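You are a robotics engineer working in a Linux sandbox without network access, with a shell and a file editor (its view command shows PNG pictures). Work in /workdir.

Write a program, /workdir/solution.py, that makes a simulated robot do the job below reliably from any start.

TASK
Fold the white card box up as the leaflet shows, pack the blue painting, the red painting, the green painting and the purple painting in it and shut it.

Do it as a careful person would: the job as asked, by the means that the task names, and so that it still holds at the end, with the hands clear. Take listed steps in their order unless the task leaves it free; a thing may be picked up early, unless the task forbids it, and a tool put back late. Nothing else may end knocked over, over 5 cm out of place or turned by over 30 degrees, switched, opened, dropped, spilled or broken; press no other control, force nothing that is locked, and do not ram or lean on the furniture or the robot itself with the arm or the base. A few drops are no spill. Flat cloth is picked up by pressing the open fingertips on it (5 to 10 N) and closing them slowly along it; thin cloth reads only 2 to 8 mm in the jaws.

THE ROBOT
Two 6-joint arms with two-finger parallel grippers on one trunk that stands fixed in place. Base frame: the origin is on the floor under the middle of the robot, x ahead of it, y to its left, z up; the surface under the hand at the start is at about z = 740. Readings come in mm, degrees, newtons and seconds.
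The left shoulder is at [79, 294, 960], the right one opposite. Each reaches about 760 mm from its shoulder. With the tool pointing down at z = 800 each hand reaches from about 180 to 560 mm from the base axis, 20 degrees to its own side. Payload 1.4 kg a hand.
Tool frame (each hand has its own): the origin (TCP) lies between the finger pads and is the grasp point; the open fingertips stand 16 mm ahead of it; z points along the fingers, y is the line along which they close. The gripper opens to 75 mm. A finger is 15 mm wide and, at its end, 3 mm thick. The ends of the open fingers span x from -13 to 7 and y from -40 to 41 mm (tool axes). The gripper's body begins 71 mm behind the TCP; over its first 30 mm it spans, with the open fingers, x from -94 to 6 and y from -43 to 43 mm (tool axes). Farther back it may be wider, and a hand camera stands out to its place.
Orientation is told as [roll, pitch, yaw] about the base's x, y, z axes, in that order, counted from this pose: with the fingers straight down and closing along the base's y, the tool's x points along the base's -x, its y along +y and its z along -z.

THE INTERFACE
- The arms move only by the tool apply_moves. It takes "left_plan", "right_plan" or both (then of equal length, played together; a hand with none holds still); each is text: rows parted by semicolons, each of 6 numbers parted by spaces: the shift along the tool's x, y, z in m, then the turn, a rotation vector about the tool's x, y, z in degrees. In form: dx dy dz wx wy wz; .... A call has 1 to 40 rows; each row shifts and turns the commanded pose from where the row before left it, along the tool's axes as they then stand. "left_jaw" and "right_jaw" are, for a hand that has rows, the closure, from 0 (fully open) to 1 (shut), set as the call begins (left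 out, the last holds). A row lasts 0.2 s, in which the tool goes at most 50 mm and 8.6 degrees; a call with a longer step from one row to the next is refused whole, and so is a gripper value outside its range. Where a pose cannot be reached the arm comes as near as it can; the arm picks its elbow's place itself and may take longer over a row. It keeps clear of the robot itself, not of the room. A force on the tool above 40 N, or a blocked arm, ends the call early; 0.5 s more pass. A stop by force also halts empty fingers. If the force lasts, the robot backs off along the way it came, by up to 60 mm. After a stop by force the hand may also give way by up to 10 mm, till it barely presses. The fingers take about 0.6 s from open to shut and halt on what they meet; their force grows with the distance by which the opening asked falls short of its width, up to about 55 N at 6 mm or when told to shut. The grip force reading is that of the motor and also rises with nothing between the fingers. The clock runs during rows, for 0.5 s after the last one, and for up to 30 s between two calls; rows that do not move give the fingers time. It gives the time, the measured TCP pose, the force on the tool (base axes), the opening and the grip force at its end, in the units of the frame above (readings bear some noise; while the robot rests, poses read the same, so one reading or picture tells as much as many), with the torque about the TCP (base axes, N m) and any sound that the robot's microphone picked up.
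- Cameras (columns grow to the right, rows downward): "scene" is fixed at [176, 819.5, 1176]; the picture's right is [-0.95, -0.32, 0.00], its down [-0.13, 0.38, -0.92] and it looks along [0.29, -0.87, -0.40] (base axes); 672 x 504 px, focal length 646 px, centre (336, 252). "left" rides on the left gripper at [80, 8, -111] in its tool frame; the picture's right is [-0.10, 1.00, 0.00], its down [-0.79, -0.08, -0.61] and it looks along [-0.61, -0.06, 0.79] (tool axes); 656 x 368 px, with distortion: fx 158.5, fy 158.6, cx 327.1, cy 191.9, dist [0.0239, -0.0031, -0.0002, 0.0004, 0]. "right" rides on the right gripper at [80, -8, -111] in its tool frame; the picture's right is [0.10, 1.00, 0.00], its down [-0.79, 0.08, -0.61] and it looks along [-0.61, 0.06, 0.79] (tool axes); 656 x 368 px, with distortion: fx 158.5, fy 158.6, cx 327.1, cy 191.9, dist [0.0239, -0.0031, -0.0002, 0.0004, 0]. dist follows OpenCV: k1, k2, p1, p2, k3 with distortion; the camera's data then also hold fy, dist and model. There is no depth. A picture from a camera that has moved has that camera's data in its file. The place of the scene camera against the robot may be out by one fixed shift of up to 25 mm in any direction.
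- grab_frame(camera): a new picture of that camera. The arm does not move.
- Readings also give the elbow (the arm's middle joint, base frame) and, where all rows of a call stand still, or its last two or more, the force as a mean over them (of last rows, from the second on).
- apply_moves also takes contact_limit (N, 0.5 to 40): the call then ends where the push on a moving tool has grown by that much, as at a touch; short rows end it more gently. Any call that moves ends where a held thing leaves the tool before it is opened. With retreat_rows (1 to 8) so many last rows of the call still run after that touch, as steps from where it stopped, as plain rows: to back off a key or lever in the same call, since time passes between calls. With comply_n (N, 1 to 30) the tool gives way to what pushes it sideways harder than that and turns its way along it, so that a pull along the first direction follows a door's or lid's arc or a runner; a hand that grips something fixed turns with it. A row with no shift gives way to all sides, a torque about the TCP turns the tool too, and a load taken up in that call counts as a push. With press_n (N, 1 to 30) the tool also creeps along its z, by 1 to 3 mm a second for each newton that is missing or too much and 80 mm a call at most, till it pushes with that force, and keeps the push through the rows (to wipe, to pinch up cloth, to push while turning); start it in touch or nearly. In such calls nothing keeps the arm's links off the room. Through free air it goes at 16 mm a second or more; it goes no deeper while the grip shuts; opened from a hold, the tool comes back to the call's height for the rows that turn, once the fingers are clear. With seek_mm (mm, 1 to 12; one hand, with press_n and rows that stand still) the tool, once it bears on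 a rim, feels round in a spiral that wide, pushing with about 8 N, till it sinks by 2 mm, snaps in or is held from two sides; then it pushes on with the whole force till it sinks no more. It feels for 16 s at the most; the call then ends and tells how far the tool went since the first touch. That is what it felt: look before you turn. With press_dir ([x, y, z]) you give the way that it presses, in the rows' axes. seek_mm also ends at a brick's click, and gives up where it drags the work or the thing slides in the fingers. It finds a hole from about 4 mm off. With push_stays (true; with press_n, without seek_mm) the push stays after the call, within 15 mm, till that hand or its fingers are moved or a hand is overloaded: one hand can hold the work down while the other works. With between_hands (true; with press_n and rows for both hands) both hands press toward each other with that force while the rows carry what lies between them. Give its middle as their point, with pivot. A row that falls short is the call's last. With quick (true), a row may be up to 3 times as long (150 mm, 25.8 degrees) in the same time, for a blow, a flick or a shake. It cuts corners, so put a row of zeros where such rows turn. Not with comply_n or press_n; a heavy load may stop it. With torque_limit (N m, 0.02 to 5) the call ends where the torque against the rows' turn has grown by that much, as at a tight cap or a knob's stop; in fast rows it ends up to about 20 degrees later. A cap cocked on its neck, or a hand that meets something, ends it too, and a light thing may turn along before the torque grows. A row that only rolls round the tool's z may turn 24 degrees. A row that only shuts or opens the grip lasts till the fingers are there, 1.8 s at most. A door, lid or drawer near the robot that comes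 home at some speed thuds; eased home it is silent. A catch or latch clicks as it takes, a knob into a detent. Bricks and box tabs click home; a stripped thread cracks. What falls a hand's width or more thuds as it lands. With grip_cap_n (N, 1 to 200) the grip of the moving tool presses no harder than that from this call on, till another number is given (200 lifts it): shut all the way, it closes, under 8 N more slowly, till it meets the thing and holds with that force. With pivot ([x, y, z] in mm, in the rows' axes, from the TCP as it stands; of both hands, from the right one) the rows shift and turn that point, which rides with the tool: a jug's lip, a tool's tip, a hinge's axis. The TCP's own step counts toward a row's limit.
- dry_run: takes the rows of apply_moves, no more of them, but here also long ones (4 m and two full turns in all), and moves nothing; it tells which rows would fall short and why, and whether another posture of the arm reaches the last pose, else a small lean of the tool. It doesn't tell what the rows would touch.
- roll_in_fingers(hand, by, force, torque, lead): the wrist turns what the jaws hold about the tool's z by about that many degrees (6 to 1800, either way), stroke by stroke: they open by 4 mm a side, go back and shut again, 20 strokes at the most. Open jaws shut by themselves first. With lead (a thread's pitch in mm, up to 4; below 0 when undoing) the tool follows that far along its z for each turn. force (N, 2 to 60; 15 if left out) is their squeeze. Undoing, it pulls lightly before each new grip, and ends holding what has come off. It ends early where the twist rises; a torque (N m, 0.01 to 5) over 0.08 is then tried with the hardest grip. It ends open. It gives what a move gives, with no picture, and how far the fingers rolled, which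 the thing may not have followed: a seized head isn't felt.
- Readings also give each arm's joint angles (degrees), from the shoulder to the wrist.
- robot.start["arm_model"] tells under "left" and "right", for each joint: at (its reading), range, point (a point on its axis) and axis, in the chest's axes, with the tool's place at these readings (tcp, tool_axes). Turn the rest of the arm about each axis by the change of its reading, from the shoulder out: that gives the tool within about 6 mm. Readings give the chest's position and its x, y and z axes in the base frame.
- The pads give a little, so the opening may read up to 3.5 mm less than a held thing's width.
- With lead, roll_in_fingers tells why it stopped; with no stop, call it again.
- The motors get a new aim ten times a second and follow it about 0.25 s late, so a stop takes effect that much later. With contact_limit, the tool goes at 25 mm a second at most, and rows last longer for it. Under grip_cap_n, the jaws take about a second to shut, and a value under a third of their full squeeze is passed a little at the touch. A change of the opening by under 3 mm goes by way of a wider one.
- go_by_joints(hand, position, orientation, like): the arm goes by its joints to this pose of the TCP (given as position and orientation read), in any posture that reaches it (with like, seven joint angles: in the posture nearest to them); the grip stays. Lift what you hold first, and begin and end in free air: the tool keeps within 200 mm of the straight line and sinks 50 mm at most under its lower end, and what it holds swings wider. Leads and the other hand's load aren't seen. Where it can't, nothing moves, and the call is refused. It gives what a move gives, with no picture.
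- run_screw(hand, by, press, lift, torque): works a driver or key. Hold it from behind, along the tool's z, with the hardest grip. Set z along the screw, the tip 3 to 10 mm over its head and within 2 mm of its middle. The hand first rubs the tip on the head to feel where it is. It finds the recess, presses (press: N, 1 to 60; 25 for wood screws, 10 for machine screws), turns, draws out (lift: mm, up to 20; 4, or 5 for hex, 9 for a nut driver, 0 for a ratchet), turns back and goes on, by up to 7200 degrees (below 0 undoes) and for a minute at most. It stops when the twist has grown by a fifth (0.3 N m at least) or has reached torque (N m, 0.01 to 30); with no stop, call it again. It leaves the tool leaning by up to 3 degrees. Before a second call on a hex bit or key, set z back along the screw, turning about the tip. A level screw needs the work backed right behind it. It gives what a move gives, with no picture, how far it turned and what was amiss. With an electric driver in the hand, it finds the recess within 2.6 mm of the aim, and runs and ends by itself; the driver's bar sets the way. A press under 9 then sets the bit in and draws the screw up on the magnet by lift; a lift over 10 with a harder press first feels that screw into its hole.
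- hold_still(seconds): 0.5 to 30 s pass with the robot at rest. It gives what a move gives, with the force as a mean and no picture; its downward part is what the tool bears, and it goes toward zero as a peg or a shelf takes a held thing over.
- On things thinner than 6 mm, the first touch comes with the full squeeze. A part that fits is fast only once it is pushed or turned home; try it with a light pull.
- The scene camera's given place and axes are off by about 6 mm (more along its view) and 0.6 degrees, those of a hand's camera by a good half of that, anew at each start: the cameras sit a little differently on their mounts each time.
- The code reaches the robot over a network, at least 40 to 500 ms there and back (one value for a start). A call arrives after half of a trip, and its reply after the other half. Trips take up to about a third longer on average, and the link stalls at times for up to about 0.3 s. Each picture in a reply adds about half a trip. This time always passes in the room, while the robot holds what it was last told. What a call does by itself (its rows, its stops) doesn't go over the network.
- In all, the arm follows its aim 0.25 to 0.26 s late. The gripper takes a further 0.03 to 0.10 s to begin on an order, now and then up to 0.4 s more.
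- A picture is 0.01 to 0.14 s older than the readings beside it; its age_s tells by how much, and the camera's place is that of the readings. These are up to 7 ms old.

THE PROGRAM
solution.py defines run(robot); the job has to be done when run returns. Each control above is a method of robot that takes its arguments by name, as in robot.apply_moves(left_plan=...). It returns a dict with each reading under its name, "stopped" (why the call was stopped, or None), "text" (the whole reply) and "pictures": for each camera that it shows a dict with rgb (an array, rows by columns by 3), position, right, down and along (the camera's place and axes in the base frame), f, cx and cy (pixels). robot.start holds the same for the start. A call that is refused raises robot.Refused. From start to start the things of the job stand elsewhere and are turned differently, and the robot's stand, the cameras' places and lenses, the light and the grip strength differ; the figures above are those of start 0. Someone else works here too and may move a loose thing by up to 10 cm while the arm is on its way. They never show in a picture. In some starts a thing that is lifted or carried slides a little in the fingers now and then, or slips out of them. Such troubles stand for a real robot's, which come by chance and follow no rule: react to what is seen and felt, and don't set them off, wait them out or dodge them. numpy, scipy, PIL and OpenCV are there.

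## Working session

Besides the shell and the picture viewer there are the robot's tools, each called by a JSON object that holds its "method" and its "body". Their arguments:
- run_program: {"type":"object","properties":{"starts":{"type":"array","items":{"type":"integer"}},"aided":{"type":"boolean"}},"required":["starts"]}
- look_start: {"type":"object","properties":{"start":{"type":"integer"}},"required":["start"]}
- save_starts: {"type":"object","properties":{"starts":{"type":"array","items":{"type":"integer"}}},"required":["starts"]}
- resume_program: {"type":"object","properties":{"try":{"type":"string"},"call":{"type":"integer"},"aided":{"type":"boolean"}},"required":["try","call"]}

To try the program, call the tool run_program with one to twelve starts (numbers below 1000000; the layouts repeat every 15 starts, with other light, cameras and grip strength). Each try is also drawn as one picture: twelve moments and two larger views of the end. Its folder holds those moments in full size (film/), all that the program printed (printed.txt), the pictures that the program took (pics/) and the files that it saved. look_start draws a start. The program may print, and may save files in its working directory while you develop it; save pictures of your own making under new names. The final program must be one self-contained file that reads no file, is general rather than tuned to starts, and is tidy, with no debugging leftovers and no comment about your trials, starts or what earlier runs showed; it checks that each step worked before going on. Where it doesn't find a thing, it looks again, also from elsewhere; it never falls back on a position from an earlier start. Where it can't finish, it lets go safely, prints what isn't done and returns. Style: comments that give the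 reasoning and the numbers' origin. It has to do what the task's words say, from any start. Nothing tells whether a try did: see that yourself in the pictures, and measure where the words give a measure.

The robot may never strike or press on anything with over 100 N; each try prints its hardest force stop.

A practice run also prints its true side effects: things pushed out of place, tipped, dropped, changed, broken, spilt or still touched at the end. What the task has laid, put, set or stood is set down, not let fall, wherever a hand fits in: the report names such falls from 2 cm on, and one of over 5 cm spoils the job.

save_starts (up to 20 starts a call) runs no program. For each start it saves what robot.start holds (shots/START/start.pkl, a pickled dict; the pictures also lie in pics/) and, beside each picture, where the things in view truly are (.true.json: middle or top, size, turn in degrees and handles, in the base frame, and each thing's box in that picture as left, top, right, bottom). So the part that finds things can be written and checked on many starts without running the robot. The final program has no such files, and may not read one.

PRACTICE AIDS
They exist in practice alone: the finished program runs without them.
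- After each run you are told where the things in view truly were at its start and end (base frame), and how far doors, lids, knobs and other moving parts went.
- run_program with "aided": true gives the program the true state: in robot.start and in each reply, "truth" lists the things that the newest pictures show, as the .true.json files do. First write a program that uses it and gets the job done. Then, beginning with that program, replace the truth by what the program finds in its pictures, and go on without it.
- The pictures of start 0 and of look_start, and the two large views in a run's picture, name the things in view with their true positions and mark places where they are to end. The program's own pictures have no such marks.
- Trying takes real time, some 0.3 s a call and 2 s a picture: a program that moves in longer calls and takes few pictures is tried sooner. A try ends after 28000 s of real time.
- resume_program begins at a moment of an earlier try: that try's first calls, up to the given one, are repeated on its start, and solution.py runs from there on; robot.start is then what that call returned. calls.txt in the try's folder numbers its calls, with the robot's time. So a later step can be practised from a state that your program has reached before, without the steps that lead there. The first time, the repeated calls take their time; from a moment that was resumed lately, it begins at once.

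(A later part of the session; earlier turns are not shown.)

```bash
cd /workdir/dev && cat p_arm.py; cat p_dev.py
```

```text
# ------------------------------------------------------------------------------------------------------------------ the arms

# How the soft joints behave, identified from commands, readings and the hand cameras' poses as seen against the blank.
STIFFNESS = np.array([80, 80, 80, 10, 10, 10]) * np.pi / 180  # N m for each degree that a joint lags its command
DEAD_BAND = np.array([0.28, 0.68, 0.55, 0.38, 0.4, 0.38])  # degrees by which friction stops a joint short
BACKLASH = np.array([0.125, 0.03, 0.02, 0.03, 0.04, 0.03])  # degrees by which a link trails its motor
SAG = np.array([0, 0.04, 0.1, 0.4, 0.5, 0.5])  # degrees for each N m by which a link bends away from its reading
PLAY = np.array([0, 0, 0, 0.06, 0.06, 0.06])  # degrees of play, taken up by the least load
MASSES = np.array([0, 1.5, 1.0, 0.45, 0.4, 0.8])  # kg, of the link beyond each joint

# Balls (link, x, y, z, radius) that cover an arm with the margin that its controller keeps, as dry_run tells it.
BALLS = np.array([(0, 0, 0, 264, 50), (0, 0, 0, 204, 52), (1, 16, 0, 60, 80), (1, 120, 0, 60, 28), (1, 175, 0, 60, 30),
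                  (1, 229, 0, 62, 45), (1, 252, 0, 62, 45), (2, 22, 0, 0, 42), (2, 84, 0, 46, 25), (2, 55, 0, 71, 30),
                  (3, -10, 0, 5, 29), (3, 5, 0, 72, 30), (4, -45, 0, -164, 30), (4, -45, 0, -110, 40), (4, 82, 0, -128, 26),
                  (4, 43, 0, -140, 12), (4, -45, 0, -60, 25)]
                 + [(4, x, side * y, z, r) for side in (1, -1)
                    for x, y, z, r in ((3, 55, -76, 10), (-45, 52, -80, 13), (-85, 53, -76, 12), (-15, 36, -20, 15))], float)
# The heights at which hands may cross the bench, from just over the tray's walls to over the raised lid.
HEIGHTS = TABLE + np.array([75, 110, 150, 190, 220])
# Where a hand is out of the other one's way and still looks toward the box.
PARK = {hand: tool([290, -380 * SIGN[hand], 920], 30 * SIGN[hand]) for hand in HANDS}
OPEN = 75


def jacobian(hand, q):
    T, points, axes = forward(hand, q)
    return np.vstack([np.cross(axes, T[:3, 3] - points).T * np.pi / 180, axes.T])


def weight_torque(hand, q):
    """The torque (N m) of the arm's own weight about each joint."""
    T, P, A = forward(hand, q)
    centres = np.array([P[0], (P[1] + P[2]) / 2, (P[2] + P[3]) / 2, (P[3] + P[4]) / 2, P[4], ap(T, [-35, 0, -105])])
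    lever = np.cumsum((MASSES[:, None] * centres)[::-1], 0)[::-1] - np.cumsum(MASSES[::-1])[::-1, None] * P
    return -9.81e-3 * (A[:, 0] * lever[:, 1] - A[:, 1] * lever[:, 0])


def balls(hand, q):
    F = link_frames(hand, q)[BALLS[:, 0].astype(int)]
    return np.einsum('kij,kj->ki', F[:, :3, :3], BALLS[:, 1:4]) + F[:, :3, 3]


def apart(joints):
    """The least room between the two arms at these joint angles."""
    return (cdist(*(balls(hand, joints[hand]) for hand in HANDS)) - BALLS[:, 4] - BALLS[:, 4:]).min()


def trunk_room(hand, q):
    """The room between an arm and the robot's stand, which the controller guards out to x = 160, |y| = 430 and z = 875."""
    P = balls(hand, q)
    beyond = np.c_[P[:, 0], np.abs(P[:, 1]), P[:, 2]] - [160, 430, 875]
    return (np.linalg.norm(np.maximum(beyond, 0), axis=1) + np.minimum(beyond.max(1), 0) - BALLS[:, 4]).min()


def hand_room(T, gap, panels):
    """How far the hand at T stays from these panels, each given as the move into its frame and its bounds there."""
    P, least = ap(T, np.vstack(hand_parts(gap))), 50.0
    for into, low, high in panels:
        Q = ap(into, P)
        least = min(least, np.linalg.norm(Q - np.clip(Q, low, high), axis=1).min())
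    return least


def waypoint(w):
    """A pose, or a pose with a force or with a force and a moment, as (pose, push)."""
    return (w[0], np.r_[w[1], 0, 0, 0][:6]) if isinstance(w, tuple) else (w, np.zeros(6))


def row(A, B):
    """The shift and the turn of the TCP, in its own axes, that take the fingertips from A to B."""
    D = inv(A @ tf(None, -TIP * Z)) @ B @ tf(None, -TIP * Z)
    return D[:3, 3], rotvec(D[:3, :3])


class Arm:
    """What is known of one arm: its calibration, what it was told and where it has got to.

    `errors` holds six joint offsets and the turn and shift of the arm's base. `told` is the commanded pose, `q` the joints'
    readings, `aim` the readings that were meant and `push` the force and moment (N mm) that the fingertips were to exert.
    `way` and `slack` tell which way each command and each joint last went (-1 to 1), which friction and backlash depend on.
    """

    def __init__(self, hand, start):
        self.hand, self.errors, self.told = hand, np.zeros(12), read_pose(start, hand)
        view = View(start['pictures'][hand])
        self.mount, self.tint = inv(self.told) @ view.pose, view.tint
        self.band, self.bias, self.trim = DEAD_BAND.copy(), np.zeros(6), np.zeros(6)
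        self.way, self.slack, self.push = np.zeros(6), np.zeros(6), np.zeros(6)
        self.q = inverse(hand, self.told)[0]
        self.read(start)
        self.aim, self.sure = self.q.copy(), True

    def read(self, reply):
        q = inverse(self.hand, read_pose(reply, self.hand))[0]
        self.slack = np.clip(self.slack + (q - self.q) / 0.25, -1, 1)
        self.q = q
        self.force = np.array(reply[self.hand + '_wrist_force'], float)
        self.torque = np.array(reply[self.hand + '_torque'], float)
        self.width = reply[self.hand + '_gripper_width']

    def halt(self, moved):
        """After a stop the controller may aim at the measured pose. For a hand that stood, the force tells whether it does."""
        lag = inverse(self.hand, self.told)[0] - self.q
        felt = self.effort(self.q, -np.r_[self.force, 1000 * self.torque]) / STIFFNESS
        if moved or np.linalg.norm((lag - felt) * STIFFNESS) > np.linalg.norm(felt * STIFFNESS) + 1:
            self.told = forward(self.hand, self.q + felt * (np.linalg.norm(self.force) > 6))[0]
            self.aim, self.push, self.trim = self.q.copy(), np.zeros(6), np.zeros(6)
        self.sure = False

    def effort(self, q, push):
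        """The joint torques (N m) that make the fingertips exert a push."""
        J = jacobian(self.hand, q)
        return J[:3].T @ push[:3] * (0.18 / np.pi) + J[3:].T @ push[3:] / 1000

    def give(self, q, slack, effort):
        """How far the links lie from the joints' readings."""
        torque = weight_torque(self.hand, q) - effort
        return SAG * torque + PLAY * np.tanh(torque / 0.1) - BACKLASH * slack

    def stand(self, errors):
        base = tf(None, arm_base(self.hand))
        return nudge(base, errors[6:]) @ inv(base)

    def model(self, links, errors):
        return self.stand(errors) @ forward(self.hand, links + errors[:6])[0]

    @property
    def links(self):
        """The links' angles. The load on them shows in how far the joints lag beyond their friction."""
        lag = inverse(self.hand, self.told)[0] - self.q - self.bias
        return self.q + self.give(self.q, self.slack, STIFFNESS * (lag - np.clip(lag, -self.band, self.band)))

    @property
    def pose(self):
        """Where the fingertips truly are."""
        return self.model(self.links, self.errors)

    @property
    def goal(self):
        """Where they were meant to be."""
        return self.model(self.aim + self.give(self.aim, self.way, self.effort(self.aim, self.push)), self.errors)

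    def joints(self, G, push=np.zeros(6)):
        """The joint readings at which the fingertips truly are at G, and the room left to the joints' ends."""
        q, room = inverse(self.hand, inv(self.stand(self.errors)) @ G)
        q = q - self.errors[:6]
        q = q - self.give(q, self.way, self.effort(q, push))
        return q, min(room, joint_room(q))

    def room(self, G):
        """Degrees to spare at G; 3 mm from the robot's stand count as one."""
        q, room = self.joints(G)
        return min(room, trunk_room(self.hand, q) / 3 - 3)

    def bearable(self, q, push, stuck=False):
        """The push, cut down (sideways first) to what the controller lets pass, if need be with the arm `stuck` where it is.

        It calls an arm blocked once the command lies 28 degrees of a joint or 80 mm beyond it; under load it allows 50 mm and
        4 mm a newton, up to 150 mm. Some 20 mm of that are kept in hand.
        """
        pushes = push * np.clip(np.linspace(0, 2, 81)[:, None] - [1, 1, 0, 1, 1, 1], 0, 1)
        turn = self.effort(q, pushes.T).T / STIFFNESS + stuck * (q - self.q)
        lag = np.linalg.norm(turn @ jacobian(self.hand, q)[:3].T, axis=1)
        allowed = np.clip(30 + 4 * np.linalg.norm(pushes[:, :3], axis=1), 62, 128) + 8 * stuck
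        return pushes[np.flatnonzero((lag < allowed) & (np.abs(turn).max(1) < 25)).max(initial=0)]

    def hardest(self, G):
        """The greatest upright force that can be asked for at G."""
        return self.bearable(self.joints(G)[0], np.r_[40 * Z, 0, 0, 0])[2]

    def order(self, q, push):
        """The pose to command so that the joints come to rest at q while the fingertips exert `push`."""
        free = q + self.effort(q, push) / STIFFNESS
        self.way = np.clip(self.way + (free - self.aim - self.effort(self.aim, self.push) / STIFFNESS) / 0.12, -1, 1)
        self.aim, self.push = q, push
        q = np.clip(free + self.band * self.way + self.bias + self.trim, LIMITS[:, 0] + 1.5, LIMITS[:, 1] - 1.5)
        q[2] = max(q[2], 24.0)  # The arm is straight at 14 degrees, where the controller might flip the elbow.
        return forward(self.hand, q)[0]

    def learn(self):
        """After a long free move, what is left of the error tunes the friction and weight terms."""
        error = np.clip(self.aim - self.q + self.trim, -0.6, 0.6)
        self.band = np.clip(self.band + 0.12 * error * self.way, 0.6 * DEAD_BAND, 1.6 * DEAD_BAND)
        self.bias = np.clip(self.bias + 0.2 * error, -0.8, 0.8)


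class Rig:
    """Both arms, moved in true poses of the point between their fingertips."""

    def __init__(self, robot):
        self.robot, self.heard = robot, ''
        self.arms = {hand: Arm(hand, robot.start) for hand in HANDS}

    def __getitem__(self, hand):
        return self.arms[hand]

    def play(self, plans, jaws=None, **options):
        """Runs lists of (joint angles, push), split up where a row would pass 50 mm or 8.6 degrees, in calls of 40 rows."""
        count = max(len(plan) for plan in plans.values())
        plans = {h: plan + plan[-1:] * (count - len(plan)) for h, plan in plans.items()}
        orders = {h: [self[h].told] + [self[h].order(*aim) for aim in plan] for h, plan in plans.items()}
        steps = []
        for i in range(count):
            rows = [row(*poses[i:i + 2]) for poses in orders.values()]
            n = int(np.ceil(max(max(np.linalg.norm(d) / 48, np.linalg.norm(w) / 8.3, 1e-6) for d, w in rows)))
            steps += [{h: blend(*poses[i:i + 2], (k + 1) / n) for h, poses in orders.items()} for k in range(n)]
        for part in (steps[first:first + 40] for first in range(0, len(steps), 40)):
            call = dict(options)
            for hand in plans:
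                poses = [self[hand].told] + [step[hand] for step in part]
                rows = ('%.6f %.6f %.6f %.4f %.4f %.4f' % (*d / 1000, *w) for d, w in map(row, poses, poses[1:]))
                call[hand + '_plan'] = ';'.join(rows)
                if jaws and hand in jaws:
                    call[hand + '_jaw'] = float(np.clip(1 - jaws[hand] / OPEN, 0, 1))
            reply = self.robot.apply_moves(**call)
            self.heard += reply['text']
            for hand, arm in self.arms.items():
                arm.told = part[-1].get(hand, arm.told)
                arm.read(reply)
            if reply['stopped'] or 'out of reach' in reply['text']:
                for hand, arm in self.arms.items():
                    arm.halt(hand in plans)
                raise (Slip if 'left the tool' in reply['text'] else Trouble)(reply['stopped'] or 'a place is out of reach')

    def joints_at(self, hand, G, push=np.zeros(6)):
        """The joint angles for G. A few degrees short will do, as the orders are cut to the joints' ranges."""
        q, room = self[hand].joints(G, push)
        if room < -4:
            raise Trouble('a place is out of the %s arm\'s reach' % hand)
        return q

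    def move(self, paths, jaws=None, mm=10.0, deg=5.0, rest=0, **options):
        """Straight lines through each hand's waypoints, by at most `mm`, `deg` and 2.5 N a row; then `rest` rows of standing."""
        paths = {h: [waypoint(w) for w in (path if isinstance(path, list) else [path])] for h, path in paths.items()}
        plans, here = {h: [] for h in paths}, {h: (self[h].goal, self[h].push) for h in paths}

        def rows(A, a, B, b):
            turn = np.linalg.norm(rotvec(A[:3, :3].T @ B[:3, :3]))
            return int(np.ceil(max(np.linalg.norm(B[:3, 3] - A[:3, 3]) / mm, turn / deg, np.linalg.norm(b[:3] - a[:3]) / 2.5, 1e-6)))
        for i in range(max(len(path) for path in paths.values())):
            there = {h: path[min(i, len(path) - 1)] for h, path in paths.items()}
            n = max(rows(*here[h], *there[h]) for h in paths)
            for h, t in itertools.product(paths, np.arange(1, n + 1) / n):
                push = here[h][1] * (1 - t) + there[h][1] * t
                q = self.joints_at(h, blend(here[h][0], there[h][0], t), push)
                plans[h].append((q, self[h].bearable(q, push)))
            here = there
        self.play({h: plan + plan[-1:] * rest for h, plan in plans.items()}, jaws, **options)

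    def grip(self, hand, G, force, width):
        """Shuts the fingers at G on a thing of this width, waiting on if they were slow to start."""
        for rest in (4, 2):
            self.move({hand: G}, {hand: 0}, rest=rest, grip_cap_n=force)
            if self[hand].width < width + 2:
                break

    def reachable(self, hand, G, beside=None, room=5):
        """G, drawn toward the arm and leant outward until the joints have room, and so has the other arm if it is at `beside`."""
        out = (G[:3, 3] - arm_base(hand)) * [1, 1, 0]
        out /= np.linalg.norm(out)
        for k in range(30):
            T = shifted(about(np.cross(out, Z), min(2.0 * k, 40), G[:3, 3]) @ G, -3.0 * k * out)
            q, spare = self[hand].joints(T)
            if spare >= room and (beside is None or apart({hand: q, other(hand): self[other(hand)].joints(beside)[0]}) > 20):
                return T
        return G

    def lifted(self, hand, T, height):
        return T if T[2, 3] >= height else self.reachable(hand, shifted(T, Z * (height - T[2, 3])), room=0)

    def crossing(self, at, goals, over, count):
        """The joint angles at which the hands cross from `at` to the goals, no lower than `over`."""
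        ends = [{h: self[h].joints(self.lifted(h, T, over))[0] for h, T in poses.items()} for poses in (at, {**at, **goals})]
        return [{h: ends[0][h] * (1 - t) + ends[1][h] * t for h in at} for t in np.linspace(0, 1, count)]

    def travel(self, goals, jaws=None, panels=()):
        """Flies the hands over the standing panels: together, in turn, or with one parked first, whichever keeps them apart."""
        def merit(stages):
            # The ends of a flight are given, so it is the room on the way that counts.
            at, least = {h: self[h].goal for h in HANDS}, 30
            for stage in stages:
                way = self.crossing(at, stage, HEIGHTS[0], 13)
                least = min(least, *(apart(q) + 25 * abs(k / 6 - 1) ** 3 for k, q in enumerate(way)))
                at.update(stage)
            return least - len(stages)

        def clears(stage, over):
            way = self.crossing({h: self[h].goal for h in stage}, stage, over, 11)
            return all(hand_room(self[h].model(q[h], self[h].errors), OPEN, panels) > 18 for q in way for h in stage)
        final = {**{h: self[h].goal for h in HANDS}, **goals}
        ways = [[goals]] + [[{h: goals[h]} for h in order if h in goals] for order in (HANDS, HANDS[::-1])]
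        ways += [[{a: PARK[a]}, {b: final[b]}, {a: final[a]}] for a, b in (HANDS, HANDS[::-1])]
        for stage in max(ways, key=merit):
            over = next((over for over in HEIGHTS if clears(stage, over)), HEIGHTS[-1])
            self.fly(stage, {h: gap for h, gap in (jaws or {}).items() if h in stage}, over)

    def fly(self, goals, jaws=None, over=None):
        """Through free air by the joints, easing in at the end; with `over`, by way of that height above both ends."""
        stops = {}
        for hand, G in goals.items():
            arm = self[hand]
            above = [arm.joints(self.lifted(hand, T, over))[0] for T in (arm.goal, G)] if over else []
            stops[hand], arm.trim = [arm.aim, *above, self.joints_at(hand, G)], np.zeros(6)
        plans, legs = {hand: [] for hand in goals}, 3 if over else 1
        for i in range(legs):
            # These degrees a row keep the tool within about what one row allows.
            n = int(np.ceil(max(np.max(np.abs(q[i + 1] - q[i]) / [4, 4, 5, 7, 7, 8]) for q in stops.values()))) + 1
            shares = 1 - (1 - np.arange(1, n + 1) / n) ** (1.4 if i == legs - 1 else 1)
            for hand, q in stops.items():
                plans[hand] += [(q[i] + (q[i + 1] - q[i]) * t, np.zeros(6)) for t in shares]
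        self.play(plans, jaws)
        for hand in goals:
            if not self[hand].sure:
                self.resync(self[hand])
            self[hand].learn()

    def resync(self, arm):
        """After a stop the commanded pose is only roughly known. Telling it outright makes the rows that follow exact again."""
        turn = Rotation.from_matrix(arm.told[:3, :3] @ DOWN).as_euler('xyz', degrees=True)
        with contextlib.suppress(self.robot.Refused):
            arm.read(self.robot.go_by_joints(hand=arm.hand, position=ap(arm.told, -TIP * Z).tolist(), orientation=turn.tolist()))
            arm.sure = True

    def settle(self, hand, within):
        """Works off the error that friction has left, in free air. A joint that has overshot must first cross its dead band."""
        arm = self[hand]
        for _ in range(4):
            if np.linalg.norm(arm.pose[:3, 3] - arm.goal[:3, 3]) <= within:
                break
            error = arm.aim - arm.q
            wrong = np.abs(error) * np.linalg.norm(jacobian(hand, arm.q)[:3], axis=0) > 0.45 * within
            change = np.where(wrong & (error * arm.way < 0), -0.25 * arm.band * np.sign(error), 0.8 * error * wrong)
            arm.trim, arm.way = np.clip(arm.trim + change, -1.5, 1.5), np.where(wrong, np.sign(error), arm.way)
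            self.play({hand: [(arm.aim, arm.push)]})

    def look(self, hand):
        picture, arm = self.robot.grab_frame(camera=hand)['pictures'][hand], self[hand]
        return View(picture, arm.tint, arm.pose @ arm.mount, [(each.pose, each.width) for each in self.arms.values()])


import pickle, os, re, time, glob, traceback
np.set_printoptions(precision=1, suppress=True, linewidth=250)
LOG = open('log.txt', 'w')
DEV = {'truth': {}, 'calls': 0, 'tag': '', 'job': None, 'fresh': [], 'last': {}, 't': 0}
def say(*a):
    print(re.sub(r'\[ +', '[', re.sub(r' +', ' ', ' '.join(str(round(x, 2) if isinstance(x, float) else x) for x in a))), file=LOG, flush=True)
_print = print
def print(*a, **k):
    if 'file' in k: return _print(*a, **k)
    say('!!', *a); _print(*a)
class Spy:
    def __init__(s, robot):
        s.r = robot; s.start = robot.start; s.Refused = robot.Refused; s.keep(robot.start)
    def keep(s, r):
        for t in r.get('truth', []) or []: DEV['truth'][t['name'].replace('white card box ', '')] = t
        DEV['fresh'] = [t['name'].replace('white card box ', '') for t in r.get('truth', []) or []]
        if 'left_position' in r: DEV['last'] = r; DEV['t'] = r['time_s']
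    def __getattr__(s, k):
        def f(**kw):
            r = getattr(s.r, k)(**kw); DEV['calls'] += 1; s.keep(r)
            if k == 'grab_frame': DEV['pic'] = r['pictures'][kw['camera']]
            return r
        return f
TRUE_NAME = {'front wall': 'front', 'wall top': 'top', 'inner wall': 'inner', 'back wall': 'back', 'lid': 'lid', 'lid flap': 'flap'}
for _s, _t in (('left', 'L'), ('right', 'R')):
    TRUE_NAME.update({_s + ' side': 'side' + _t, _s + ' front ear': 'ear' + _t, _s + ' back ear': 'heel' + _t, _s + ' lid wing': 'wing' + _t})
def true_angles():
    return {TRUE_NAME[k]: t['now'] for k, t in DEV['truth'].items() if 'now' in t and k in TRUE_NAME}
def true_box():
    b = DEV['truth']['white card box']; return tf(rot(Z, b['yaw']), [*b['centre'][:2], TABLE])
def truth_line():
    if 'white card box' not in DEV['truth']: return ''
    seen, out = DEV.setdefault('shown', {}), []
    for k, v in true_angles().items():
        if abs(seen.get(k, 0) - v) >= 0.9: seen[k] = v; out.append('%s=%.0f' % (k, v))
    for k, b in DEV['truth'].items():
        if k == 'white card box' or 'painting' in k:
            v = np.r_[b['centre'], b['yaw'], b['tilt']]
            if np.abs(v - seen.get(k, 0)).max() > (1.9 if k[0] == 'w' else 4): seen[k] = v; out.append('%s(%.0f %.0f %.0f y%.0f t%.0f)' % (k.split()[-1 if k[0] == 'w' else 0], *v))
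    return ' '.join(out)
def wrap_method(cls, name):
    def deco(f):
        old = getattr(cls, name); setattr(cls, name, lambda self, *a, **k: f(old, self, *a, **k))
    return deco
r0 = lambda v: np.round(v).astype(int)
def clearance(rig, qs):
    cmd = {h: q + rig[h].effort(q, p) / STIFFNESS for h, (q, p) in qs.items()}; qs = {h: v[0] for h, v in qs.items()}
    cam = min(ap(forward(h, qs[h])[0], [(105, 0, -108), (-94, 43, -71), (-94, -43, -71)])[:, 2].min() for h in HANDS) - TABLE
    return min(apart(qs), apart(cmd)), cam, min(trunk_room(h, Q[h]) for h in HANDS for Q in (qs, cmd)), min((np.minimum(Q[h] - LIMITS[:, 0], LIMITS[:, 1] - Q[h])).min() for h in HANDS for Q in (qs, cmd)), min(Q[h][2] - 28.8 for h in HANDS for Q in (qs, cmd))
@wrap_method(Rig, 'play')
def _(old, rig, plans, jaws=None, **o):
    job = DEV['job']
    if DEV.get('mock'):
        n = max(len(p) for p in plans.values())
        g = np.min([clearance(rig, {h: plans[h][min(i, len(plans[h]) - 1)] if h in plans else (rig[h].aim, rig[h].push) for h in HANDS}) for i in list(range(0, n, 2)) + [n - 1]], 0)
        M = DEV.setdefault('min', {}); M[DEV['tag']] = np.minimum(g, M.get(DEV['tag'], 999))
        if g[0] < 12 or g[3] < 2 or g[2] < 10: say('   CLOSE', g, DEV['tag'], [f.name + ':%d' % f.lineno for f in traceback.extract_stack()[-6:-2]])
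    try: return old(rig, plans, jaws, **o)
    finally:
        Bi = inv(job.B if job.B is not None else np.eye(4)); R = Bi[:3, :3]
        say('#%d' % DEV['calls'], DEV['tag'], *['%s%s e%s F%s w%.0f' % (h[0], r0(ap(Bi, rig[h].pose[:3, 3])), r0(R @ (rig[h].pose[:3, 3] - rig[h].goal[:3, 3])), r0(R @ rig[h].force), rig[h].width) for h in plans if not (job.held and job.held[0] == h and len(plans) > 1)], truth_line())
        extra = [l for l in DEV['last']['text'].split('\n') if l and not l.startswith(('stops so far', 'time_s', 'left_', 'right_', 'left joints', 'right joints', 'chest'))]
        if extra: say('   TEXT #%d' % DEV['calls'], str(extra)[:260])
@wrap_method(Rig, 'look')
def _(old, rig, hand):
    view, job = old(rig, hand), DEV['job']
    if not DEV.get('mock'):
        pic = {k: v for k, v in DEV['pic'].items() if k != 'rgb'}; pic['png'] = cv2.imencode('.png', np.asarray(DEV['pic']['rgb']))[1]
        pickle.dump(dict(pic=pic, cam=hand, pose=view.pose, tint=view.tint, tag=DEV['tag'], truth=dict(DEV['truth']), ang=true_angles(), B=job.B, est=dict(job.angles), unsure=list(job.unsure), hidden=job.hidden,
                         links=rig[hand].links, tips={h: rig[h].pose for h in HANDS}, widths={h: rig[h].width for h in HANDS}), open('snap_%03d.pkl' % DEV['calls'], 'wb'))
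        line = truth_line()
        if line: say('#%d pic' % DEV['calls'], line)
    return view
_track, _solve, _find_painting = track, solve_arms, find_painting
def track(views, B, angles, unsure=(), fixed=()):
    t = time.process_time(); fit = _track(views, B, angles, unsure, fixed); T = true_angles()
    err = '' if 'white card box' not in DEV['truth'] else 'err %s %.1f' % (fit.B[:2, 3] - true_box()[:2, 3], wrap(yaw_of(fit.B) - yaw_of(true_box())))
    say('#%d LOOK %d %.2f d%.1f %.1fs move %.1f' % (DEV['calls'], fit.found, fit.share, fit.doubt, time.process_time() - t, gone(B, fit.B, 150)), err,
        *['%s%s=%.0f(%s)' % (n, '' if fit.shows(n, angles[n]) else '?', fit.angles[n], '%.0f' % T[n] if n in T else '') for n in CREASES if any(n in g for g in unsure) or (n in T and abs(T[n] - fit.angles[n]) > 6) or (not T and abs(fit.angles[n] - angles[n]) > 3)])
    return fit
def solve_arms(rig, B, sightings):
    B, misses = _solve(rig, B, sightings)
    if len(sightings) > 12: say('CAL', len(sightings), misses, B[:2, 3], yaw_of(B))
    return B, misses
def find_painting(view, colour, *a):
    q, P = _find_painting(view, colour, *a); t = DEV['truth'].get(colour + ' painting')
    if q > 0.3 or a: say('#%d PAINT %s %.2f' % (DEV['calls'], colour, q), '' if P is None else '%s %.0f' % (r0(P[:3, 3]), yaw_of(P)), '' if t is None or P is None else 'err %s %.0f' % (P[:2, 3] - t['centre'][:2], wrap(2 * (yaw_of(P) - t['yaw'])) / 2))
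    return q, P
@wrap_method(Folder, 'stance')
def _(old, job, hand, poses, busy, force, coming):
    T = old(job, hand, poses, busy, force, coming); L = inv(job.B) @ T
    say('   hold', hand, r0(L[:3, 3]), 'axis', np.round(10 * L[:3, 2]), 'x', np.round(10 * L[:3, 0]), 'walls %.0f hardest %.0f room %.0f' % (hand_room(T, 0, job.standing(coming)), job.rig[hand].hardest(T), job.rig[hand].room(T)))
    return T
def save_state():
    os.makedirs('st', exist_ok=True); job = DEV['job']
    pickle.dump(dict(arms={h: job.rig[h].__dict__ for h in HANDS}, truth=DEV['truth'], step=DEV.get('step'), job={k: v for k, v in job.__dict__.items() if k != 'rig'}), open('st/%d.pkl' % DEV['calls'], 'wb'))
for _n in 'calibrate crack fold tuck carry drag heave crease_roll roll_front reseat_front raise_back shut shift_painting recover'.split():
    @wrap_method(Job, _n)
    def _(old, job, *a, _n=_n, **k):
        if _n != 'recover' and not DEV.get('depth'): save_state()
        DEV['tag'] = _n + (':' + a[0] if a and isinstance(a[0], str) else '') + (':%d,%d,%d' % (*a[0][:2, 3], yaw_of(a[0])) if _n in ('carry', 'drag') else '')
        say('== #%d t%.0f cpu%.0f' % (DEV['calls'], DEV['t'], time.process_time()), DEV['tag']); DEV['tag'] = DEV['tag'][:12] if not DEV.get('mock') else DEV['tag']; DEV['depth'] = DEV.get('depth', 0) + 1
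        seen = DEV.setdefault('seen', collections.Counter()); seen[DEV.get('step'), DEV['tag']] += 1; DEV['count'] = DEV.get('count', 0) + 1
        if not DEV.get('mock') and DEV['depth'] == 1 and (seen[DEV.get('step'), DEV['tag']] > DEV.get('most', 4) + 4 * (_n in ('recover', 'shift_painting')) or DEV['count'] > DEV.get('skills', 999)): say('HALT'); raise Halt
        try: return old(job, *a, **k)
        except Moved: say('   MOVED'); raise
        finally: DEV['depth'] -= 1
@wrap_method(Job, '__init__')
def _(old, job, robot):
    DEV['job'] = job
    if not DEV.get('resume'): return old(job, robot)
    q = {h: inverse(h, read_pose(robot.start, h))[0] for h in HANDS}
    states = [(f, pickle.load(open(f, 'rb'))) for r in DEV['resume'] for f in glob.glob('/workdir/runs/%03d_*/st/*.pkl' % r)]
    f, d = min(states, key=lambda s: sum(np.abs(s[1]['arms'][h]['q'] - q[h]).sum() for h in HANDS))
    say('RESUME', f, sum(np.abs(d['arms'][h]['q'] - q[h]).sum() for h in HANDS))
    Rig.__init__ = lambda *a: None; old(job, robot)
    rig = job.rig = Rig.__new__(Rig); rig.robot = robot; rig.heard = ''; rig.arms = {}
    for h in HANDS: rig.arms[h] = Arm.__new__(Arm); rig.arms[h].__dict__.update(d['arms'][h])
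    job.__dict__.update(d['job']); DEV['truth'] = {**d['truth'], **DEV['truth']}; DEV['calls'] = int(os.path.basename(f)[:-4]); DEV['skip'] = d['step']
class Halt(Exception): pass
START = int(re.findall(r'\d+', os.getcwd())[-1])
for _n in ('pinch_front', 'seat_front'):
    @wrap_method(Job, _n)
    def _(old, job, *a, _n=_n):
        if START in DEV.get(_n, ()): DEV[_n] = (); raise Trouble('INJECTED')
        return old(job, *a)
@wrap_method(Job, 'finish')
def _(old, job, step, goes):
    if DEV.get('skip') not in (None, step.__name__): return
    DEV['skip'], DEV['step'] = None, step.__name__
    old(job, step, goes); say('== DONE', step.__name__, '#%d' % DEV['calls'])
    if DEV.get('until') == step.__name__: raise Halt
_run = run
def run(robot):
    try: _run(Spy(robot))
    except Halt: pass
    except Exception: say(traceback.format_exc()); raise
    say('END t%.0f cpu%.0f' % (DEV['t'], time.process_time()), {k: round(v) for k, v in true_angles().items()})
```

View /workdir/runs/074_start50/film.png

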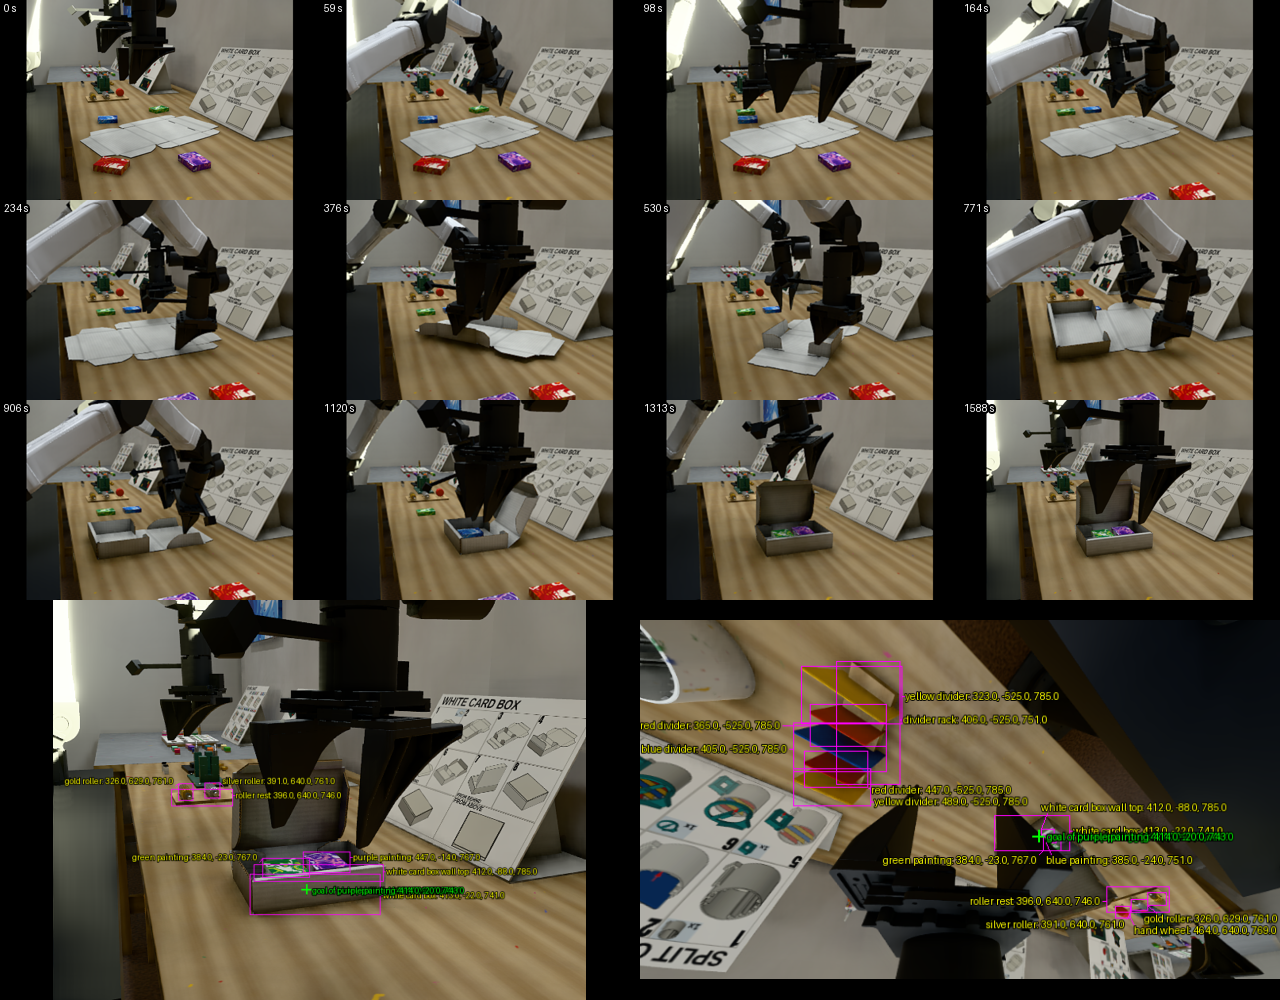

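View /workdir/runs/074_start54/film.png

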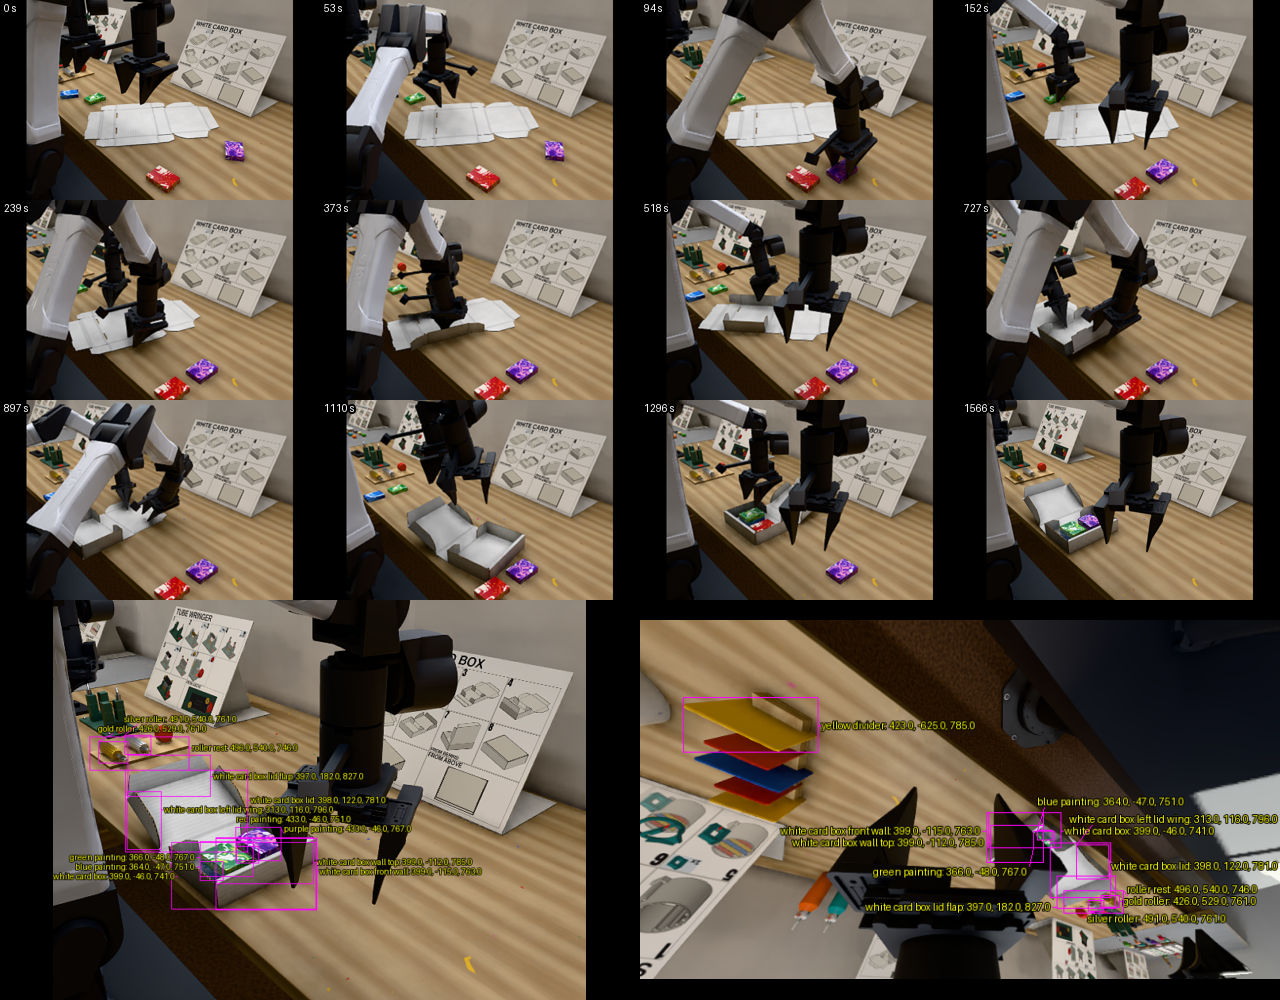

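```bash
cd /workdir/runs; ls 074_start50/pics | tail -5; ls 074_start50/film; cat /tmp/v.py; cat /workdir/dev/ov.py; cat 074_start50/pics/$(ls 074_start50/pics | grep json | tail -1)
```

```text
879_right.png
881_left.json
881_left.png
882_right.json
882_right.png
00_0s.png
01_59s.png
02_98s.png
03_164s.png
04_234s.png
05_376s.png
06_530s.png
07_771s.png
08_906s.png
09_1120s.png
10_1313s.png
11_1588s.png
import sys,pickle,glob,cv2,numpy as np
ims=[]
for spec in sys.argv[2:]:
    run,start,call=spec.split(':')
    d=pickle.load(open(glob.glob('/workdir/runs/%03d_start%s/snap_%03d.pkl'%(int(run),start,int(call)))[-1],'rb'))
    ims.append(cv2.imdecode(d['pic']['png'],1)[...,::-1])
c=int(sys.argv[1]); ims+= [ims[0]*0]*(-len(ims)%c)
cv2.imwrite('/tmp/a.png',np.vstack([np.hstack(ims[i:i+c]) for i in range(0,len(ims),c)]))
# ov.py cols scale RUN START call...  : overlays with the program's own estimate refitted
from lib import *
cols,sc,run,st=int(sys.argv[1]),float(sys.argv[2]),int(sys.argv[3]),int(sys.argv[4]); ims=[]
for c in sys.argv[5:]:
    d=snap('/workdir/runs/%03d_start%d/snap_%03d.pkl'%(run,st,int(c)))
    if d['B'] is None: ims.append(cv2.resize(np.clip(d['view'].rgb,0,255).astype(np.uint8)[...,::-1],None,fx=2,fy=2)); continue
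    fit=track([d['view']],d['B'],d['est'],d['unsure'],d['hidden'])
    im=overlay(d['view'],fit.B,fit.angles,fit.cameras[0]); cv2.putText(im,'%s %.2f'%(c,fit.share),(8,30),0,1,(0,255,255),2); ims.append(im)
sheet(ims,cols,sc)
{"position": [250.2, -191.2, 1065.8], "right": [-0.216, 0.9755, 0.0416], "down": [0.7065, 0.1268, 0.6963], "along": [0.674, 0.1798, -0.7165], "f": 158.5, "cx": 327.1, "cy": 191.9, "fy": 158.6, "dist": [0.0239, -0.0031, -0.0002, 0.0004, 0], "model": "radial", "age_s": 0.033}
```

```bash
cd /workdir/runs; cat > /tmp/c.py <<'E'
# c.py cols scale dir n n n ... : program pictures by number
import sys,glob,cv2,numpy as np
cols,sc,d=int(sys.argv[1]),float(sys.argv[2]),sys.argv[3]; ims=[]
for n in sys.argv[4:]:
    f=glob.glob('/workdir/runs/%s/pics/%03d_*.png'%(d,int(n)))[0]
    im=cv2.resize(cv2.imread(f),None,fx=sc,fy=sc,interpolation=cv2.INTER_CUBIC); cv2.putText(im,f.split('/')[-1][:-4],(5,18),0,0.6,(0,255,255),2); ims.append(im)
ims+=[ims[0]*0]*(-len(ims)%cols)
cv2.imwrite('/tmp/a.png',np.vstack([np.hstack(ims[i:i+cols]) for i in range(0,len(ims),cols)]))
E
ls 074_start53/pics | grep png | tr '\n' ' '; echo; sed -n 20,62p 074_start53/calls.txt | tr '\n' ';'
```

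```text
000_left.png 000_right.png 000_scene.png 001_left.png 002_right.png 006_left.png 008_left.png 011_left.png 013_left.png 016_left.png 018_left.png 021_left.png 025_right.png 027_right.png 030_right.png 032_right.png 035_right.png 037_right.png 040_right.png 044_left.png 045_left.png 046_right.png 048_left.png 049_right.png 050_left.png 051_right.png 054_left.png 055_right.png 058_left.png 069_left.png 070_right.png 071_left.png 072_right.png 078_left.png 079_right.png 080_left.png 081_right.png 087_left.png 088_right.png 089_left.png 090_right.png 096_left.png 097_right.png 098_left.png 099_right.png 105_left.png 106_right.png 107_left.png 108_right.png 114_left.png 115_right.png 116_left.png 117_right.png 122_left.png 123_right.png 124_left.png 126_right.png 131_left.png 132_right.png 133_left.png 134_right.png 140_left.png 141_right.png 142_left.png 143_right.png 149_left.png 150_right.png 151_left.png 152_right.png 157_left.png 158_right.png 159_left.png 160_right.png 166_left.png 167_right.png 168_left.png 169_right.png 175_left.png 176_right.png 177_left.png 178_right.png 184_left.png 185_right.png 186_left.png 187_right.png 
20 32.8 s grab_frame;21 36.4 s apply_moves;22 36.5 s grab_frame;23 39.6 s apply_moves;24 39.7 s grab_frame;25 42.2 s apply_moves;26 42.3 s grab_frame;27 45.1 s apply_moves;28 45.2 s grab_frame;29 48.3 s apply_moves;30 48.4 s grab_frame;31 52.7 s apply_moves;32 52.8 s grab_frame;33 58.3 s apply_moves;34 62.1 s apply_moves;35 62.2 s grab_frame;36 63.1 s grab_frame;37 63.3 s grab_frame;38 63.5 s grab_frame;39 63.7 s grab_frame;40 64.2 s grab_frame;41 64.4 s grab_frame;42 68.4 s apply_moves;43 68.5 s grab_frame;44 68.7 s grab_frame;45 73.6 s apply_moves;46 73.7 s grab_frame;47 75.2 s apply_moves;48 76.1 s apply_moves;49 77.5 s apply_moves;50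 82.5 s apply_moves;51 83.5 s apply_moves;52 84.7 s apply_moves;53 87.0 s apply_moves;54 87.8 s apply_moves;55 87.9 s grab_frame;56 88.1 s grab_frame;57 89.3 s grab_frame;58 89.5 s grab_frame;59 91.3 s apply_moves;60 92.3 s apply_moves;61 93.7 s apply_moves;62 94.5 s apply_moves;
```

View /workdir/runs/074_start53/film.png

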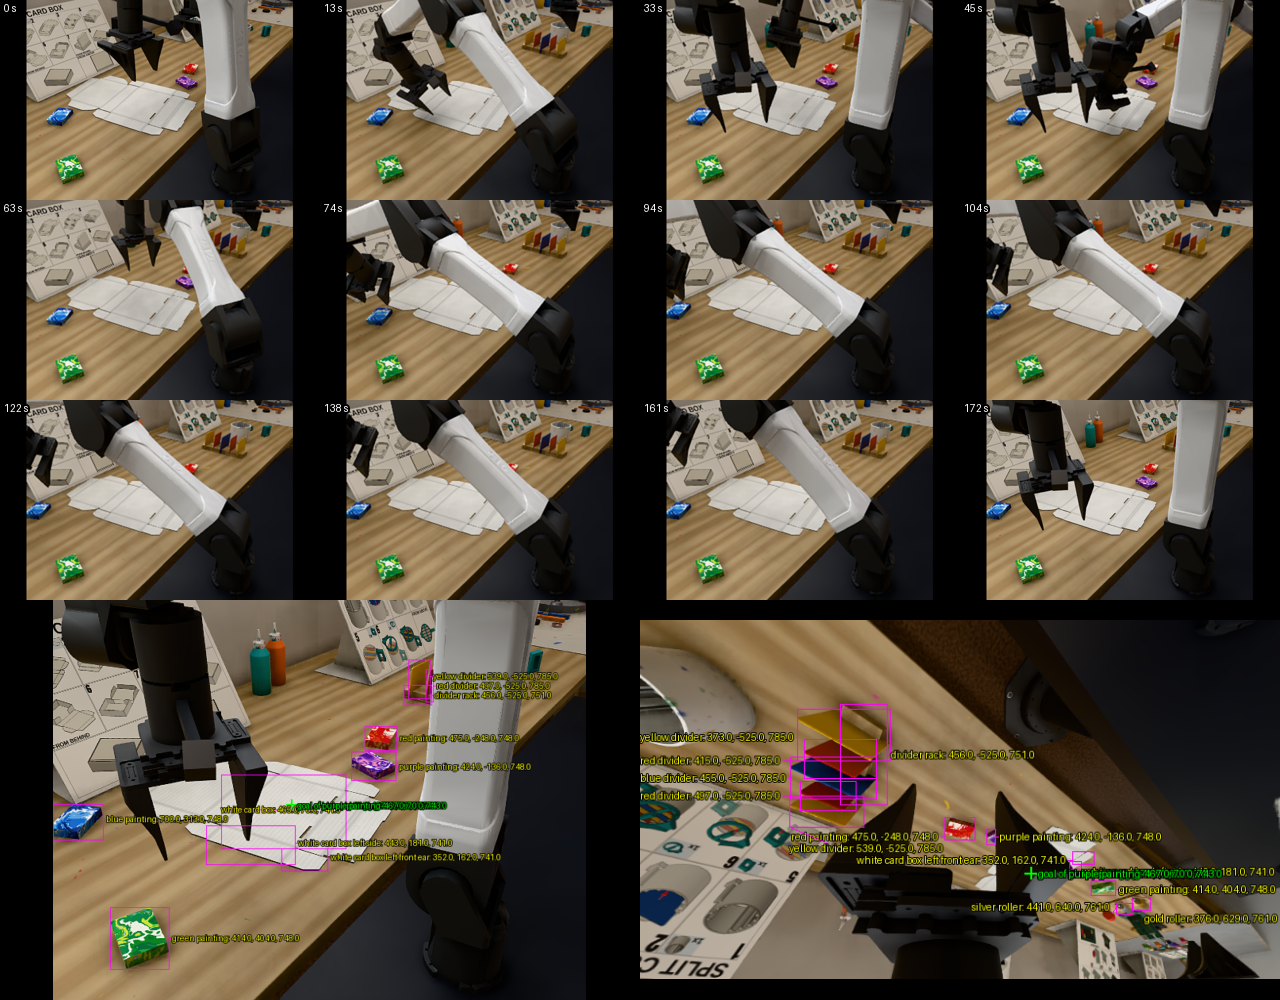

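```bash
cd /workdir/runs; python /tmp/c.py 2 1 074_start53 50 54 58 69 78 96; for n in 050_left 054_left 058_left 069_left 078_left 096_left; do cut -c1-140 074_start53/pics/$n.json; echo; done; cat ../dev/p_paint.py
```

```text
{"position": [384.2, 131.5, 1006.4], "right": [0.5432, 0.8394, -0.017], "down": [0.6581, -0.4131, 0.6295], "along": [0.5214, -0.3532, -0.776

{"position": [276.7, 273.1, 1018.2], "right": [0.0662, 0.9976, -0.0178], "down": [0.7997, -0.0424, 0.5988], "along": [0.5966, -0.0539, -0.80

{"position": [560.1, 418.9, 855.7], "right": [0.9213, 0.3875, 0.0331], "down": [0.0818, -0.2763, 0.9576], "along": [0.3802, -0.8796, -0.2863

{"position": [553.3, 458.9, 866.6], "right": [0.9213, 0.3879, 0.0269], "down": [0.0845, -0.2673, 0.9599], "along": [0.3795, -0.8821, -0.2791

{"position": [540.7, 476.5, 904.8], "right": [0.9205, 0.386, 0.0602], "down": [0.0514, -0.2725, 0.9608], "along": [0.3873, -0.8813, -0.2707]

{"position": [543.6, 473.9, 920.1], "right": [0.9252, 0.3738, 0.0666], "down": [0.0408, -0.2721, 0.9615], "along": [0.3774, -0.8867, -0.2669



# A painting's size, measured from pictures, and the band of hue (degrees) in which each one's marbling lies.
PAINTING = np.array([70.0, 50.0, 16.0])
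CORNERS = np.array(list(itertools.product((-0.5, 0.5), (-0.5, 0.5), (0, 1)))) * PAINTING
HUES = {'blue': (195, 245), 'red': (-14, 14), 'green': (68, 165), 'purple': (255, 335)}
# How far to the sides the paintings are looked for. Farther out stand the workshop's own things, some of them as brightly coloured.
REACH_ASIDE = 470


def find_painting(view, colour, foot=TABLE, middle=(480, 0), half=(250, REACH_ASIDE)):
    """How well a painting that lies at the height `foot`, within `half` of `middle`, is seen (0 to 1), and its pose.

    Its marbling is of its hue and of white, never as brown as the bench, so its outline is laid over as much of those as it
    can cover. More of its hue just round it tells of some larger thing, and counts against it. So does deep shade, but only a
    little, as that may be the floor beyond the bench's edge.
    """
    hue, saturation, value = cv2.split(cv2.cvtColor(cv2.GaussianBlur(view.rgb, (0, 0), 0.7), cv2.COLOR_RGB2HSV))
    (low, high), free = HUES[colour], view.black == 0
    own = ((hue - low) % 360 < high - low) & (saturation > 0.22) & (value > 0.2 * view.level) & free
    # Glare on the varnish and shade on the sides leave only a tinge of the hue.
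    tinged = ((hue - low + 10) % 360 < high - low + 14) & (saturation > 0.12) & (value > 0.12 * view.level) & free
    brown = (np.abs(hue - 36) < 16) & (saturation > 0.26) & (saturation < 0.65)
    worth = np.where(own, 0.75, np.where(brown, -1.25, -0.15) * free)
    own, tinged, brown, worth, shade = np.float32([own, tinged, brown, worth, (value < 0.3 * view.level) & free])
    # Candidates are where its hue is dense in a plan view. What is seen at a glancing angle is too coarse to tell.
    P = level_grid(middle, half, 4, foot + PAINTING[2])
    dense = cv2.blur(view.sample(own, view.project(P), 0), (13, 13))
    dense[np.linalg.norm(P - view.pose[:3, 3], axis=2) > 2.6 * (view.pose[2, 3] - foot)] = 0

    def covered(place, image=worth, scale=1.0):
        """The image's sum over the outline of a painting at this place."""
        hull = cv2.convexHull(view.project(ap(place, CORNERS * scale)).astype(np.float32))[:, 0]
        corner, size = np.floor(hull.min(0)).astype(int), np.ceil(np.ptp(hull, axis=0)).astype(int) + 2
        mask = np.zeros(size[::-1], np.uint8)
        cv2.fillConvexPoly(mask, np.round((hull - corner) * 16).astype(np.int32), 255, cv2.LINE_AA, 4)
        return (cv2.warpAffine(image, np.c_[np.eye(2), -corner], tuple(size), flags=cv2.INTER_NEAREST) * (mask / 255)).sum()

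    def fitted(place):
        def score(x):
            return covered(slid(place, x))
        rough = max((climb(score, np.array([0.0, 0, yaw]), (8, 4), 2) for yaw in (0, 60, 120)), key=score)
        return slid(place, climb(score, rough, (2, 1), 2))
    best = (0.0, None)
    for _ in range(3):
        if dense.max() < 0.2:
            break
        peak = P.reshape(-1, 3)[dense.argmax()] - PAINTING[2] * Z
        dense[np.linalg.norm(P - peak, axis=2) < 70] = 0
        place = fitted(tf(None, peak))
        area = max(150, covered(place, np.ones_like(own)))
        spill, dark = ((covered(place, image, 1.7) - covered(place, image, 1.1)) / area for image in (own, shade))
        quality = covered(place, (own + tinged) / 2 - brown) / area - 2 * spill - min(0.4 * dark, 0.1)
        if quality > best[0] and (np.abs(place[:2, 3] - middle) < half).all() and abs(place[1, 3]) < REACH_ASIDE:
            best = (quality, place)
    return best
```

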